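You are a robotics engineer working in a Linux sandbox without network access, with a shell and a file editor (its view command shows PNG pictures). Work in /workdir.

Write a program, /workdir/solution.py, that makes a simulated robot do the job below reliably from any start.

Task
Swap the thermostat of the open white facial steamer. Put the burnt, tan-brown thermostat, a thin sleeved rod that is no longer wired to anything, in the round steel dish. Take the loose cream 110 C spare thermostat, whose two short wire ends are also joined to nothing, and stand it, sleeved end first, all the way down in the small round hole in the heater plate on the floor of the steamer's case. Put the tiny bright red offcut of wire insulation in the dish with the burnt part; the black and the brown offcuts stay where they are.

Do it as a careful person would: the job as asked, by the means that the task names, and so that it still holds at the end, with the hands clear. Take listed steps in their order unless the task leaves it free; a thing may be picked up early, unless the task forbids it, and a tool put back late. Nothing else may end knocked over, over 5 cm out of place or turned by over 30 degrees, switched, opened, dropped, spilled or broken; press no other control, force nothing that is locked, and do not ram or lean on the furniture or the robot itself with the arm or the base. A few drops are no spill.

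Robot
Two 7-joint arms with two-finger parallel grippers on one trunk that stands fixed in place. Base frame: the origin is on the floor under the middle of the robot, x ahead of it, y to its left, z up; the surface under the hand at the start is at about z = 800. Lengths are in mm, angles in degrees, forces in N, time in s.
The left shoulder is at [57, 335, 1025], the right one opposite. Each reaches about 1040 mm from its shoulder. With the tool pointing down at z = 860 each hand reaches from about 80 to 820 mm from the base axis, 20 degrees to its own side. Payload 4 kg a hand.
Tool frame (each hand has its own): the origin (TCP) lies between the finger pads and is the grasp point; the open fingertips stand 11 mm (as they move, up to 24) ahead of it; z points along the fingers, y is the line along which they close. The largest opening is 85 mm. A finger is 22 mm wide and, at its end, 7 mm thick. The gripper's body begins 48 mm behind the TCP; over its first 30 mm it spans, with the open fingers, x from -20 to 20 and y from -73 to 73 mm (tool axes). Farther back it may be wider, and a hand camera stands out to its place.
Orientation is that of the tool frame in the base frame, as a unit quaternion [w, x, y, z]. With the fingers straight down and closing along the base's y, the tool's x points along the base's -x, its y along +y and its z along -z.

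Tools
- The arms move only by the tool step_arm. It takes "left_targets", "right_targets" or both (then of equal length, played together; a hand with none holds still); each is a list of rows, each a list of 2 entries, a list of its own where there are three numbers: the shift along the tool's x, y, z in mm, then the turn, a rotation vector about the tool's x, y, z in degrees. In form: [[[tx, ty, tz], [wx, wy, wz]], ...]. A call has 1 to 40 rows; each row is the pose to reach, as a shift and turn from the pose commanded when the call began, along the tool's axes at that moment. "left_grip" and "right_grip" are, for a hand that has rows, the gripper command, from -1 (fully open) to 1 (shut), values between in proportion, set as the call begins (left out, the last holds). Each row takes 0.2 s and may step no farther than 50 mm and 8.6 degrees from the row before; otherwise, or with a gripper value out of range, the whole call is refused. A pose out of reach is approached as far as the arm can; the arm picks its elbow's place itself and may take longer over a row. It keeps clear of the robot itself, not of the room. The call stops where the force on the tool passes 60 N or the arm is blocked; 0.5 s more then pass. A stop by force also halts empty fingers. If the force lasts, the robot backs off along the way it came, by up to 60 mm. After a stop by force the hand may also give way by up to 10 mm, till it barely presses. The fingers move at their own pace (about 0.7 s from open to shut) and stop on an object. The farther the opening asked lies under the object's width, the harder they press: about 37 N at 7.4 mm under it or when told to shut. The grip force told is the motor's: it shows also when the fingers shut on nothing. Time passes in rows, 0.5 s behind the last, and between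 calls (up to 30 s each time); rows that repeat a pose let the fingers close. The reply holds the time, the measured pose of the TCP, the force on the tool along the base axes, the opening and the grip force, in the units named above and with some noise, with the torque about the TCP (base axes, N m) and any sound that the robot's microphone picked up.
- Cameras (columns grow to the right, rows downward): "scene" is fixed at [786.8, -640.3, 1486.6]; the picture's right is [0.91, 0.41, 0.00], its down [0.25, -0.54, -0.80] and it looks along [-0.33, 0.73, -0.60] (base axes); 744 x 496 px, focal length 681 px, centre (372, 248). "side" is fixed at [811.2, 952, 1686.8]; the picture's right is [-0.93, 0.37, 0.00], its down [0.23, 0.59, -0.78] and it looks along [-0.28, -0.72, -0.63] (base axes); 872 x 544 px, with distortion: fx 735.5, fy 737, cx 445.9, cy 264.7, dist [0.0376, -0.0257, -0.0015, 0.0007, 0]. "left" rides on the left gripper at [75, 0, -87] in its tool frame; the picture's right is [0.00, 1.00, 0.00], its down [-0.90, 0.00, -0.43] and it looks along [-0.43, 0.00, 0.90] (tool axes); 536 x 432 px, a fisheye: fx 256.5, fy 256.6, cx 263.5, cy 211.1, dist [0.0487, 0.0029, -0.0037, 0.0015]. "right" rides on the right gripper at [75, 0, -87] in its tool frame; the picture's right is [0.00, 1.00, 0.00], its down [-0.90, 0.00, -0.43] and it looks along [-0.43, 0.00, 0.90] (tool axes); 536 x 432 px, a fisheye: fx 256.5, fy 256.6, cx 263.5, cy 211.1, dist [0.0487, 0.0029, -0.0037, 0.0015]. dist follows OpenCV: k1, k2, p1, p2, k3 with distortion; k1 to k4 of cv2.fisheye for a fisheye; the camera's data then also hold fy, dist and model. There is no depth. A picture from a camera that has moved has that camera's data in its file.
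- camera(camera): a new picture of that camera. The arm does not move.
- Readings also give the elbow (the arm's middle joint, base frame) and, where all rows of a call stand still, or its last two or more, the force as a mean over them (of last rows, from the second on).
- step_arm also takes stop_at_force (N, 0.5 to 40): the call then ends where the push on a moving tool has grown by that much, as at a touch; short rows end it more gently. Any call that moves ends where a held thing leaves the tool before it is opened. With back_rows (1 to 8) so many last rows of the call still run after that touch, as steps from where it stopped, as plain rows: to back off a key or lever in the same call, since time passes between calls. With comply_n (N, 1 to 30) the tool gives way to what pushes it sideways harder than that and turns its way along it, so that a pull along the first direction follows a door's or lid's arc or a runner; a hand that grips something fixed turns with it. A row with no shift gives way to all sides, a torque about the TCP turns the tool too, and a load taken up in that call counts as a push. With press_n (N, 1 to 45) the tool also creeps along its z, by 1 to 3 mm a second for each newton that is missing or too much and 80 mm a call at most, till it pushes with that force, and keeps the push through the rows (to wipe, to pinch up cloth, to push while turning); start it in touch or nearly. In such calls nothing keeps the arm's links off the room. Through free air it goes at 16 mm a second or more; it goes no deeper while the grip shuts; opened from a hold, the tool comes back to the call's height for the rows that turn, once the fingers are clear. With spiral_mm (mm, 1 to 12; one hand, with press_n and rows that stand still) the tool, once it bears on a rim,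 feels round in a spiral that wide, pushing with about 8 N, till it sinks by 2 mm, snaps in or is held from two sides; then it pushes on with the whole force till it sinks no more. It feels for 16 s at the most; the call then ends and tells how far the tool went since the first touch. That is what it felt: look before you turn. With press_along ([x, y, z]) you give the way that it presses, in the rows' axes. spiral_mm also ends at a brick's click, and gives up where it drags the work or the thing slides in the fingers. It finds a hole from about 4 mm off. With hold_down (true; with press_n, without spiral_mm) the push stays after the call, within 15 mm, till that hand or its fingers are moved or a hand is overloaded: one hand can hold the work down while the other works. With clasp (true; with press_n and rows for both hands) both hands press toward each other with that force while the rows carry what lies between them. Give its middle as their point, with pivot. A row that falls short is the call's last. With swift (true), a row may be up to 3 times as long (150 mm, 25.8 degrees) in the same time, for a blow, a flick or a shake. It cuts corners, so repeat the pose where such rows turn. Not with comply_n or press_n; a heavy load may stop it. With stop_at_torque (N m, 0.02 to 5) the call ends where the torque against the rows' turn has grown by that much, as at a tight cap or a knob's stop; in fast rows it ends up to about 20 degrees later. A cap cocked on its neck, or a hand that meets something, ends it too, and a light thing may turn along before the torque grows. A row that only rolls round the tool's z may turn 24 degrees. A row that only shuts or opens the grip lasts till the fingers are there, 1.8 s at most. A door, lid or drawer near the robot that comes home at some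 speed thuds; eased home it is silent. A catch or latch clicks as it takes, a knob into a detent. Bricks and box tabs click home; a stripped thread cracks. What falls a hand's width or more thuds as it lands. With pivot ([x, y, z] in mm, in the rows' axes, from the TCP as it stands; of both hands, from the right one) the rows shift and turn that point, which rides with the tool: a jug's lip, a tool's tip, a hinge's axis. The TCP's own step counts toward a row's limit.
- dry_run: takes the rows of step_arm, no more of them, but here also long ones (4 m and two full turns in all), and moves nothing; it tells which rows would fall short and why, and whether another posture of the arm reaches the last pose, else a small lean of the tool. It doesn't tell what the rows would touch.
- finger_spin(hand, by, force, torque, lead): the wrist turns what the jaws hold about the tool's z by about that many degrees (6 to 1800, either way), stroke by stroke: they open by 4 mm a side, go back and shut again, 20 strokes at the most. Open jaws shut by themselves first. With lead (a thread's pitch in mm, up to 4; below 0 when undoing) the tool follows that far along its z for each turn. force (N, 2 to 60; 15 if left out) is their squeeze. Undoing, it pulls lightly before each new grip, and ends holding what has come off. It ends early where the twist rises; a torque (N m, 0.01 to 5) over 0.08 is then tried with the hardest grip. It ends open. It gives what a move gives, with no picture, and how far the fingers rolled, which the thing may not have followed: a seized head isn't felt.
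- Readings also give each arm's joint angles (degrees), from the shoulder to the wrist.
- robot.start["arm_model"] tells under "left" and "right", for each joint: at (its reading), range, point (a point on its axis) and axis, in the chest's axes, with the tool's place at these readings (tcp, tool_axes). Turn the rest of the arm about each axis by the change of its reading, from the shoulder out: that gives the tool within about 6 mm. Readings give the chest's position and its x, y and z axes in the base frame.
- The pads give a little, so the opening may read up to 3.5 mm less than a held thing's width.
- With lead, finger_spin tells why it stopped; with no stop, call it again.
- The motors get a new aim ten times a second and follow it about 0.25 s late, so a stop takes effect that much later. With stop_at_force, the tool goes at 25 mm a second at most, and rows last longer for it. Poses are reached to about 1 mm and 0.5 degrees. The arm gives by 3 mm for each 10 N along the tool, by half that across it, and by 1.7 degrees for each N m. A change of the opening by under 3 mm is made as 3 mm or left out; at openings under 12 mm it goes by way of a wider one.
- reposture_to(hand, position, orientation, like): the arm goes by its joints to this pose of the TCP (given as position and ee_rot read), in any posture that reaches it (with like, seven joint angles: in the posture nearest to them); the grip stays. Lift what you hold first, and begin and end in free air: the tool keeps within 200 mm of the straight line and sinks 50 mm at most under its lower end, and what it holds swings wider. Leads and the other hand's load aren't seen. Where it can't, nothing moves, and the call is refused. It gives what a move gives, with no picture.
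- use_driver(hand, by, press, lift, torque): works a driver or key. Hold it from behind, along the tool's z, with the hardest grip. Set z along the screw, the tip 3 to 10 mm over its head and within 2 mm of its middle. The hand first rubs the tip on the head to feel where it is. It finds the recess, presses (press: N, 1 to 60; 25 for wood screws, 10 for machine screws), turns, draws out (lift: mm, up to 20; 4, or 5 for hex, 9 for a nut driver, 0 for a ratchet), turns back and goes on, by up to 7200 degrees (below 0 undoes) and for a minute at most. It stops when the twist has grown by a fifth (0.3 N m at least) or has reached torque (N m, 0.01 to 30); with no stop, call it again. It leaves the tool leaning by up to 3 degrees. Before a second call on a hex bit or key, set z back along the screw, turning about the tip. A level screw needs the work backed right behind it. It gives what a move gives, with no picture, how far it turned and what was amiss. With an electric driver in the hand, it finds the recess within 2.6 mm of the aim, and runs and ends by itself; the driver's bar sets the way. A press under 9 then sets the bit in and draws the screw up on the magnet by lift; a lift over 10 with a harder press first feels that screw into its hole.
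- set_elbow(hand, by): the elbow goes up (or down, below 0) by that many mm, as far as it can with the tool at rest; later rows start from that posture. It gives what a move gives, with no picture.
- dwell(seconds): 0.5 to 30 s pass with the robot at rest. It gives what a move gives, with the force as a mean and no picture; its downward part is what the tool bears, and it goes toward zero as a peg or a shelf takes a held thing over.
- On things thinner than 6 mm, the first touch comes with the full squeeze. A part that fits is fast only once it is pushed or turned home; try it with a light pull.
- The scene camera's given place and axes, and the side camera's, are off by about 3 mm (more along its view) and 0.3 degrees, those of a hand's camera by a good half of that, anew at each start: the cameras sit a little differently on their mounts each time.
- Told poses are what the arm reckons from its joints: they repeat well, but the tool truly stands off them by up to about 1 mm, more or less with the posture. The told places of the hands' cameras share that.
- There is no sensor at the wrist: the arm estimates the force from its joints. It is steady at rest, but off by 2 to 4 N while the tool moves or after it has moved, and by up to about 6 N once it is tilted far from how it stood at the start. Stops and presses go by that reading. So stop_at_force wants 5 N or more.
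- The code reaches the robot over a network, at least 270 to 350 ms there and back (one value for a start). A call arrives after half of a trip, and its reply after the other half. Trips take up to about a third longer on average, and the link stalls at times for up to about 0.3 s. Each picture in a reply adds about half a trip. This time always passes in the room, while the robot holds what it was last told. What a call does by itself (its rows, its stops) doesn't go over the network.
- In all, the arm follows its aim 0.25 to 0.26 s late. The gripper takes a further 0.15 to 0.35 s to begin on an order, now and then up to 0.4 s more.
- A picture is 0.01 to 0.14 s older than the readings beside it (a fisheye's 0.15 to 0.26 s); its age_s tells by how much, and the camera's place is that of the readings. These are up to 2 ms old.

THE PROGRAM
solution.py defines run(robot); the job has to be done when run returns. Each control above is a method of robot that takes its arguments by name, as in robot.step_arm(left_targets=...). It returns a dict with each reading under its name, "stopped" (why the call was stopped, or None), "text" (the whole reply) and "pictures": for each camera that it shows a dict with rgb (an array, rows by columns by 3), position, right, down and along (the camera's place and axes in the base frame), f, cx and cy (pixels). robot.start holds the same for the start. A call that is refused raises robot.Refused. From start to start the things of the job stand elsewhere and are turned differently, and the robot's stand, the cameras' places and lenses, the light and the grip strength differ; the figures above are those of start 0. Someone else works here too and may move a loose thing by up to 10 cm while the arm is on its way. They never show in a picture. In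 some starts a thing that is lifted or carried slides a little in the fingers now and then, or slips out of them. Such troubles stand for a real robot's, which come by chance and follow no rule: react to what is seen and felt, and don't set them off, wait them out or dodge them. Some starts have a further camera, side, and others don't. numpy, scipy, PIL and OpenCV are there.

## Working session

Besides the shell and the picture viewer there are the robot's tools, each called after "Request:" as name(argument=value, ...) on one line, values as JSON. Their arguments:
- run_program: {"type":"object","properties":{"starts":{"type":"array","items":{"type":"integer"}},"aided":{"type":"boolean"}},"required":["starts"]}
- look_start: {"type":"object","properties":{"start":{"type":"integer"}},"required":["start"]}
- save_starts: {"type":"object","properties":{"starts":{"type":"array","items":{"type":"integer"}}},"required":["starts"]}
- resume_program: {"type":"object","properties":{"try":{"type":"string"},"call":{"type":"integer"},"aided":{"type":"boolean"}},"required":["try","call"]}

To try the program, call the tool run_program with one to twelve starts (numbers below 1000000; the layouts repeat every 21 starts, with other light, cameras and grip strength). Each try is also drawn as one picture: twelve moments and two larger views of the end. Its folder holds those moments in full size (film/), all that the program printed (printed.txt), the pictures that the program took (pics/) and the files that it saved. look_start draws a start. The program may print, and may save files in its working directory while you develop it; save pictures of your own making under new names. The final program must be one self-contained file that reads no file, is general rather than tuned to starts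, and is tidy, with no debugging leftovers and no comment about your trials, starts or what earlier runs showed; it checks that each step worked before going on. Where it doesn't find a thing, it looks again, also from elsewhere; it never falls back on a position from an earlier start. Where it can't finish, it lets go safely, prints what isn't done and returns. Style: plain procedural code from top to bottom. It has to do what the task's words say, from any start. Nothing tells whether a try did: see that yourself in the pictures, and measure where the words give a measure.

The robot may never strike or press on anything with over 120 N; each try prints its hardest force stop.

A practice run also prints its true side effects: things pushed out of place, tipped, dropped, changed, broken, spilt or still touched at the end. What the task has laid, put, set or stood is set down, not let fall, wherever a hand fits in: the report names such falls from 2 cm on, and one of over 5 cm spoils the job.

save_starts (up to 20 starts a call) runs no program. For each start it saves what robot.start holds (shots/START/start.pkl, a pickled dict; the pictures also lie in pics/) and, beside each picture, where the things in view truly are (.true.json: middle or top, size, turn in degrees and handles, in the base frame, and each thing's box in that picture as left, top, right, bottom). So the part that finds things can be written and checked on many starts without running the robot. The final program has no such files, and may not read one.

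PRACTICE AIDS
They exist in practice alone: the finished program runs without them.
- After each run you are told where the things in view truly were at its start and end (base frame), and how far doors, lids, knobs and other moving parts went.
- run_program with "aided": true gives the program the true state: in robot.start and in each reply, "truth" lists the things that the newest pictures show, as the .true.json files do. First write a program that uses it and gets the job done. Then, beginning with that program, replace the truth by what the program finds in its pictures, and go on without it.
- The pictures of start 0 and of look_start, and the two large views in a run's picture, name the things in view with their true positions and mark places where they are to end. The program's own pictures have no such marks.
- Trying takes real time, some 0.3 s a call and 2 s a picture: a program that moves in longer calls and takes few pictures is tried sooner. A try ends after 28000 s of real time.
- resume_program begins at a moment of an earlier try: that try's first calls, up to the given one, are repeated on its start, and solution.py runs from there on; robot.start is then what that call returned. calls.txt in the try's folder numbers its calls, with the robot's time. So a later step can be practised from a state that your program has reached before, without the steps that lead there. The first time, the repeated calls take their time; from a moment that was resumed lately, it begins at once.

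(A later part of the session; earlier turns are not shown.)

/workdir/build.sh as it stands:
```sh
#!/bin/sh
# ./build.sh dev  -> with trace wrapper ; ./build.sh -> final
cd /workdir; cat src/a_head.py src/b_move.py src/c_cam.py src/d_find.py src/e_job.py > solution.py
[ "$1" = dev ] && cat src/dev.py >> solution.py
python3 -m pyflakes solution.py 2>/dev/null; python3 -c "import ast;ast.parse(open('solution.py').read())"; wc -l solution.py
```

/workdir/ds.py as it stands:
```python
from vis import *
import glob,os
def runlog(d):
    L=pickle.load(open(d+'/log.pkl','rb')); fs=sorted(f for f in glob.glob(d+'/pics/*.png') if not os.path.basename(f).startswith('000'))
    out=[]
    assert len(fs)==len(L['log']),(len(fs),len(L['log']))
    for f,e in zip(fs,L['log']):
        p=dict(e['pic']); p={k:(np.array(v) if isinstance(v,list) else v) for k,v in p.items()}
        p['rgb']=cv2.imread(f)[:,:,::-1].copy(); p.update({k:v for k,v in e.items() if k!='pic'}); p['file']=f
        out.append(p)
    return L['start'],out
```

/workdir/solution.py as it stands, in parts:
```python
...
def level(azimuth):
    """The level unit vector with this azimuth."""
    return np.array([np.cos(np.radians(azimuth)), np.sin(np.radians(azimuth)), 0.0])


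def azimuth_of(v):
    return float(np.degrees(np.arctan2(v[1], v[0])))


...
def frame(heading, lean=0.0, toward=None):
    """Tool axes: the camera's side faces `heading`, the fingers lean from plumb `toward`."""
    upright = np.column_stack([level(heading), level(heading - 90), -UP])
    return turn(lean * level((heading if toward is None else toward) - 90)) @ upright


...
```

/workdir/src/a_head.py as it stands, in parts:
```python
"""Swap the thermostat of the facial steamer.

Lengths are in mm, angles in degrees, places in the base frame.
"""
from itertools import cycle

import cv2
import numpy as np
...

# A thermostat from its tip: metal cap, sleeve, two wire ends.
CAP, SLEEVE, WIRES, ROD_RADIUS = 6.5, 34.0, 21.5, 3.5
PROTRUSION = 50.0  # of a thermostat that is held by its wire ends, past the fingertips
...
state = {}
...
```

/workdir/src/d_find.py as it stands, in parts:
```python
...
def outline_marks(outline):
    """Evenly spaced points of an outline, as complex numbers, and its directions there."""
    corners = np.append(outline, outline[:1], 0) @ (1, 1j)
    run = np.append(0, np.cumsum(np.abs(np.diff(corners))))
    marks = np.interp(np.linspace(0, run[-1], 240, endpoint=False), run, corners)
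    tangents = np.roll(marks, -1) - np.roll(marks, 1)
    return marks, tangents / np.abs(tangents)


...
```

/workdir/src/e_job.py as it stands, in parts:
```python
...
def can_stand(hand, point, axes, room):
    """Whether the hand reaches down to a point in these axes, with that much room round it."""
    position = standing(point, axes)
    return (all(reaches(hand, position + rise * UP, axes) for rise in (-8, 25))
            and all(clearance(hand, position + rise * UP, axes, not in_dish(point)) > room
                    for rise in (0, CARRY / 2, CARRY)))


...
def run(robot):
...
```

```bash
cd /workdir; python3 tr.py runs/023_start1003 | cut -c1-900; python3 - <<'E'
from ds import *
st,P=runlog('runs/023_start1003')
print([(i,p['who'][5:15]) for i,p in enumerate(P)])
ks=[5,len(P)//2,len(P)-1]
ks=[i for i,p in enumerate(P) if 'inspect' in p['who']][1:7:2]+[5]
cv2.imwrite('v/m.png',np.hstack([cv2.resize(P[k]['rgb'][40:300,118:418],None,fx=1.3,fy=1.3,interpolation=cv2.INTER_CUBIC) for k in ks])[:,:,::-1]); print(ks)
E
```

```text
== runs/023_start1003
PLAN [('slip','travel<carry_to_dish','b',0.2)] | SURVEY | f0.77 | f0.82 | f-0.0 | burnt@730,218(-1.0,0.0) | burnt@726,218(-1.0,0.0) | pinch left = True | SLIP injected left [650.1,249.8,883.2] | carry_to_dish left = False | f0.11 | spot burnt = None | f-0.0 | burnt@653,248(-1.0,0.0) | spot burnt = None | spot burnt = None | spot burnt = None | f0.11 | spot burnt = None | f-0.0 | burnt@653,248(-1.0,0.0) | spot burnt = None | spot burnt = None | spot burnt = None | f0.11 | spot burnt = None | f-0.0 | burnt@653,248(-1.0,0.0) | spot burnt = None | spot burnt = None | spot burnt = None | f0.11 | spot burnt = None | f-0.0 | burnt@653,248(-1.0,0.0) | spot burnt = None | spot burnt = None | spot burnt = None | f0.11 | spot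 burnt = None | f-0.0 | burnt@653,248(-1.0,-0.0) | spot burnt = None | spot burnt = None | spot burnt = None | f0.11 | spot burnt = None | f-0.0 | burnt@653,248(-1.0,0.0) | spo
[(0, 'survey<fin'), (1, 'survey<fin'), (2, 'look_at<in'), (3, 'take<put_i'), (4, 'look_at<in'), (5, 'look_at<in'), (6, 'take<put_i'), (7, 'look_at<in'), (8, 'look_at<in'), (9, 'take<put_i'), (10, 'look_at<in'), (11, 'look_at<in'), (12, 'take<put_i'), (13, 'look_at<in'), (14, 'look_at<in'), (15, 'take<put_i'), (16, 'look_at<in'), (17, 'look_at<in'), (18, 'take<put_i'), (19, 'look_at<in'), (20, 'look_at<in'), (21, 'take<put_i'), (22, 'look_at<in'), (23, 'look_at<in'), (24, 'look_at<in'), (25, 'survey<fin'), (26, 'survey<fin'), (27, 'look_at<in'), (28, 'survey<fin'), (29, 'survey<fin'), (30, 'look_at<in'), (31, 'survey<fin'), (32, 'survey<fin'), (33, 'survey<fin'), (34, 'survey<fin'), (35, 'survey<fin'), (36, 'survey<fin')]
[4, 7, 10, 5]
```

View /workdir/v/m.png

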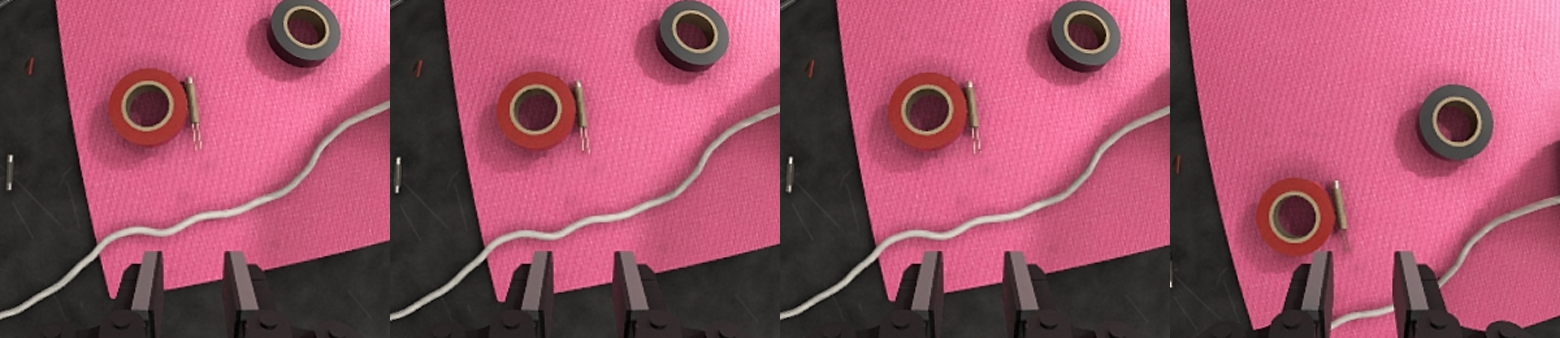

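```bash
cd /workdir && ./build.sh && awk 'length>100{print FILENAME": "FNR": "length": "$0}' src/[a-e]_*.py; python3 - <<'E'
import ast,re,builtins
src=open('solution.py').read(); t=ast.parse(src)
loads={n.id for n in ast.walk(t) if isinstance(n,ast.Name) and isinstance(n.ctx,ast.Load)}
top=set()
for n in t.body:
    if isinstance(n,(ast.FunctionDef,ast.ClassDef)): top.add(n.name)
    elif isinstance(n,ast.Assign): top|={x.id for tt in n.targets for x in ast.walk(tt) if isinstance(x,ast.Name)}
    elif isinstance(n,(ast.Import,ast.ImportFrom)): top|={(a.asname or a.name) for a in n.names}
print('unused top',top-loads)
for f in [n for n in t.body if isinstance(n,ast.FunctionDef)]:
    st={x.id for x in ast.walk(f) if isinstance(x,ast.Name) and isinstance(x.ctx,ast.Store)}|{a.arg for x in ast.walk(f) if isinstance(x,ast.arguments) for a in x.args+([x.kwarg] if x.kwarg else [])}|{x.name for x in ast.walk(f) if isinstance(x,(ast.FunctionDef,ast.ExceptHandler)) and x is not f and x.name}
    ld={x.id for x in ast.walk(f) if isinstance(x,ast.Name) and isinstance(x.ctx,ast.Load)}
    if st-ld-{'_'}: print(f.name,'unused',st-ld-{'_'})
    u=ld-st-top-set(dir(builtins))
    if u: print(f.name,'undefined',u)
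    if st&top: print(f.name,'shadows',st&top)
print([l for l in src.split('\n') if re.search(r'\b(trial|start \d|run \d|debug|TODO|open\(|truth|pickle)',l)])
E
tail -c 300 src/c_cam.py | cat -A | tail -4; head -3 src/d_find.py | cat -A; grep -n -B3 -A2 '^# -----' solution.py | grep -c .
```

```text
1151 solution.py
src/d_find.py: 95: 101:         _, labels, boxes, _ = cv2.connectedComponentsWithStats(np.uint8((relief > threshold) & seen))
src/e_job.py: 269: 101:         point, axes = middle + 20 * state.get("free side", level(heading + 90)), frame(heading, lean)
src/e_job.py: 305: 101:             state["free side"] = level(azimuth_of(state["dish"] - state["places"][kind["name"]][:2]))
src/e_job.py: 414: 102:         if all(each is not None for each in (hole, seen, last)) and np.linalg.norm(seen - last) < 1.2:
src/e_job.py: 500: 103:         print("The burnt thermostat and the red offcut lie in the dish; the spare stands in the hole.")
unused top {'WIRES'}
outline_marks shadows {'run'}
[]
    if goal is None or not travel(hand, *goal, jaws=None if holding(hand) else JAWS_READY):$
        return None$
    return look(hand)$
$
$
# ---------------------------------------------------------------- finding things$
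$
69
```

```bash
cd /workdir && python3 - <<'E'
def sub(f,*pairs):
    s=open(f).read()
    for a,b in pairs:
        assert s.count(a)==1,(f,a,s.count(a)); s=s.replace(a,b)
    open(f,'w').write(s)
sub('src/a_head.py',
 ('''# A thermostat from its tip: metal cap, sleeve, two wire ends.
CAP, SLEEVE, WIRES, ROD_RADIUS = 6.5, 34.0, 21.5, 3.5''','''# A thermostat from its tip: a metal cap, then the sleeve, then two wire ends.
CAP, SLEEVE, ROD_RADIUS = 6.5, 34.0, 3.5'''),
 ('''"""Swap the thermostat of the facial steamer.

Lengths''','''"""Swap the thermostat of the facial steamer.

The hand cameras find the steamer, the dish and the loose things. The burnt thermostat goes into
the dish. The spare is picked up lying, passed to the other hand by its wire ends, so that it
hangs, and felt down into the hole. The red offcut goes into the dish last.

Lengths'''))
sub('src/d_find.py',
 ('''    run = np.append(0, np.cumsum(np.abs(np.diff(corners))))
    marks = np.interp(np.linspace(0, run[-1], 240, endpoint=False), run, corners)''','''    lengths = np.append(0, np.cumsum(np.abs(np.diff(corners))))
    marks = np.interp(np.linspace(0, lengths[-1], 240, endpoint=False), lengths, corners)'''),
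 ('''        _, labels, boxes, _ = cv2.connectedComponentsWithStats(np.uint8((relief > threshold) & seen))
''','''        mask = np.uint8((relief > threshold) & seen)
        _, labels, boxes, _ = cv2.connectedComponentsWithStats(mask)
'''))
sub('src/e_job.py',
 ('''        point, axes = middle + 20 * state.get("free side", level(heading + 90)), frame(heading, lean)
        if can_stand(hand, point, axes, 15):
            return point, axes
''','''        point = middle + 20 * state.get("free side", level(heading + 90))
        if can_stand(hand, point, frame(heading, lean), 15):
            return point, frame(heading, lean)
'''),
 ('''            state["free side"] = level(azimuth_of(state["dish"] - state["places"][kind["name"]][:2]))
''','''            taken = state["places"][kind["name"]][:2]
            state["free side"] = level(azimuth_of(state["dish"] - taken))
'''),
 ('''        if all(each is not None for each in (hole, seen, last)) and np.linalg.norm(seen - last) < 1.2:
''','''        if all(p is not None for p in (hole, seen, last)) and np.linalg.norm(seen - last) < 1.2:
'''),
 ('''        print("The burnt thermostat and the red offcut lie in the dish; the spare stands in the hole.")''',
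  '''        print("Done: the burnt thermostat and the red offcut are in the dish, the spare in the hole.")'''),
 ('''        print("Done: the burnt thermostat and the red offcut are in the dish, the spare in the hole.")''',
  '''        print("Done: burnt thermostat and red offcut in the dish, spare in the hole.")'''))
E
./build.sh && awk 'length>100' solution.py; python3 -c "
import importlib.util as u;s=u.spec_from_file_location('s','solution.py');m=u.module_from_spec(s);s.loader.exec_module(m);print('imports ok')"; cp solution.py final_v1.py; sed -n '/^# -* the job/,$p' solution.py
```

```text
1157 solution.py
imports ok
# ---------------------------------------------------------------- the job

def let_go(hand):
    """Sets down what the hand still holds: on a bare place, or else straight below it."""
    try:
        lay_down(hand)
    except Unfinished:
        shift(hand, (TABLE - pose(hand)[0][2]) * UP, step=3, touch=6)
        set_jaws(hand, JAWS_READY)
        lift(hand)


def run(robot):
    state.clear()
    state.update(robot=robot, reading=robot.start, places={},
                 **{hand: {"asked": 85, "hanging": []} for hand in SIDE})
    measure_arms(robot.start)
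    to_do = ["put the burnt thermostat in the dish", "stand the spare in the hole",
             "put the red offcut in the dish", "see that the burnt thermostat is still in the dish"]
    try:
        first_views = [prepared(robot.start["pictures"][hand], hand) for hand in SIDE]
        for hand in SIDE:
            unwind(hand, *survey_pose(hand, 0))
        find_fixtures(first_views)
        put_in_dish(BURNT)
        to_do.pop(0)
        fit_spare()
        to_do.pop(0)
        put_in_dish(OFFCUT)
        to_do.pop(0)
        put_in_dish(BURNT)
        print("Done: burnt thermostat and red offcut in the dish, spare in the hole.")
    except (Unfinished, robot.Refused) as trouble:
        print(f"Stopped: {trouble}. Not done: {'; '.join(to_do)}.")
    for hand in SIDE:
        try:
            if holding(hand):
                let_go(hand)
            go_home(hand)
        except robot.Refused as trouble:
            print(f"The {hand} hand could not be cleared: {trouble}")
```

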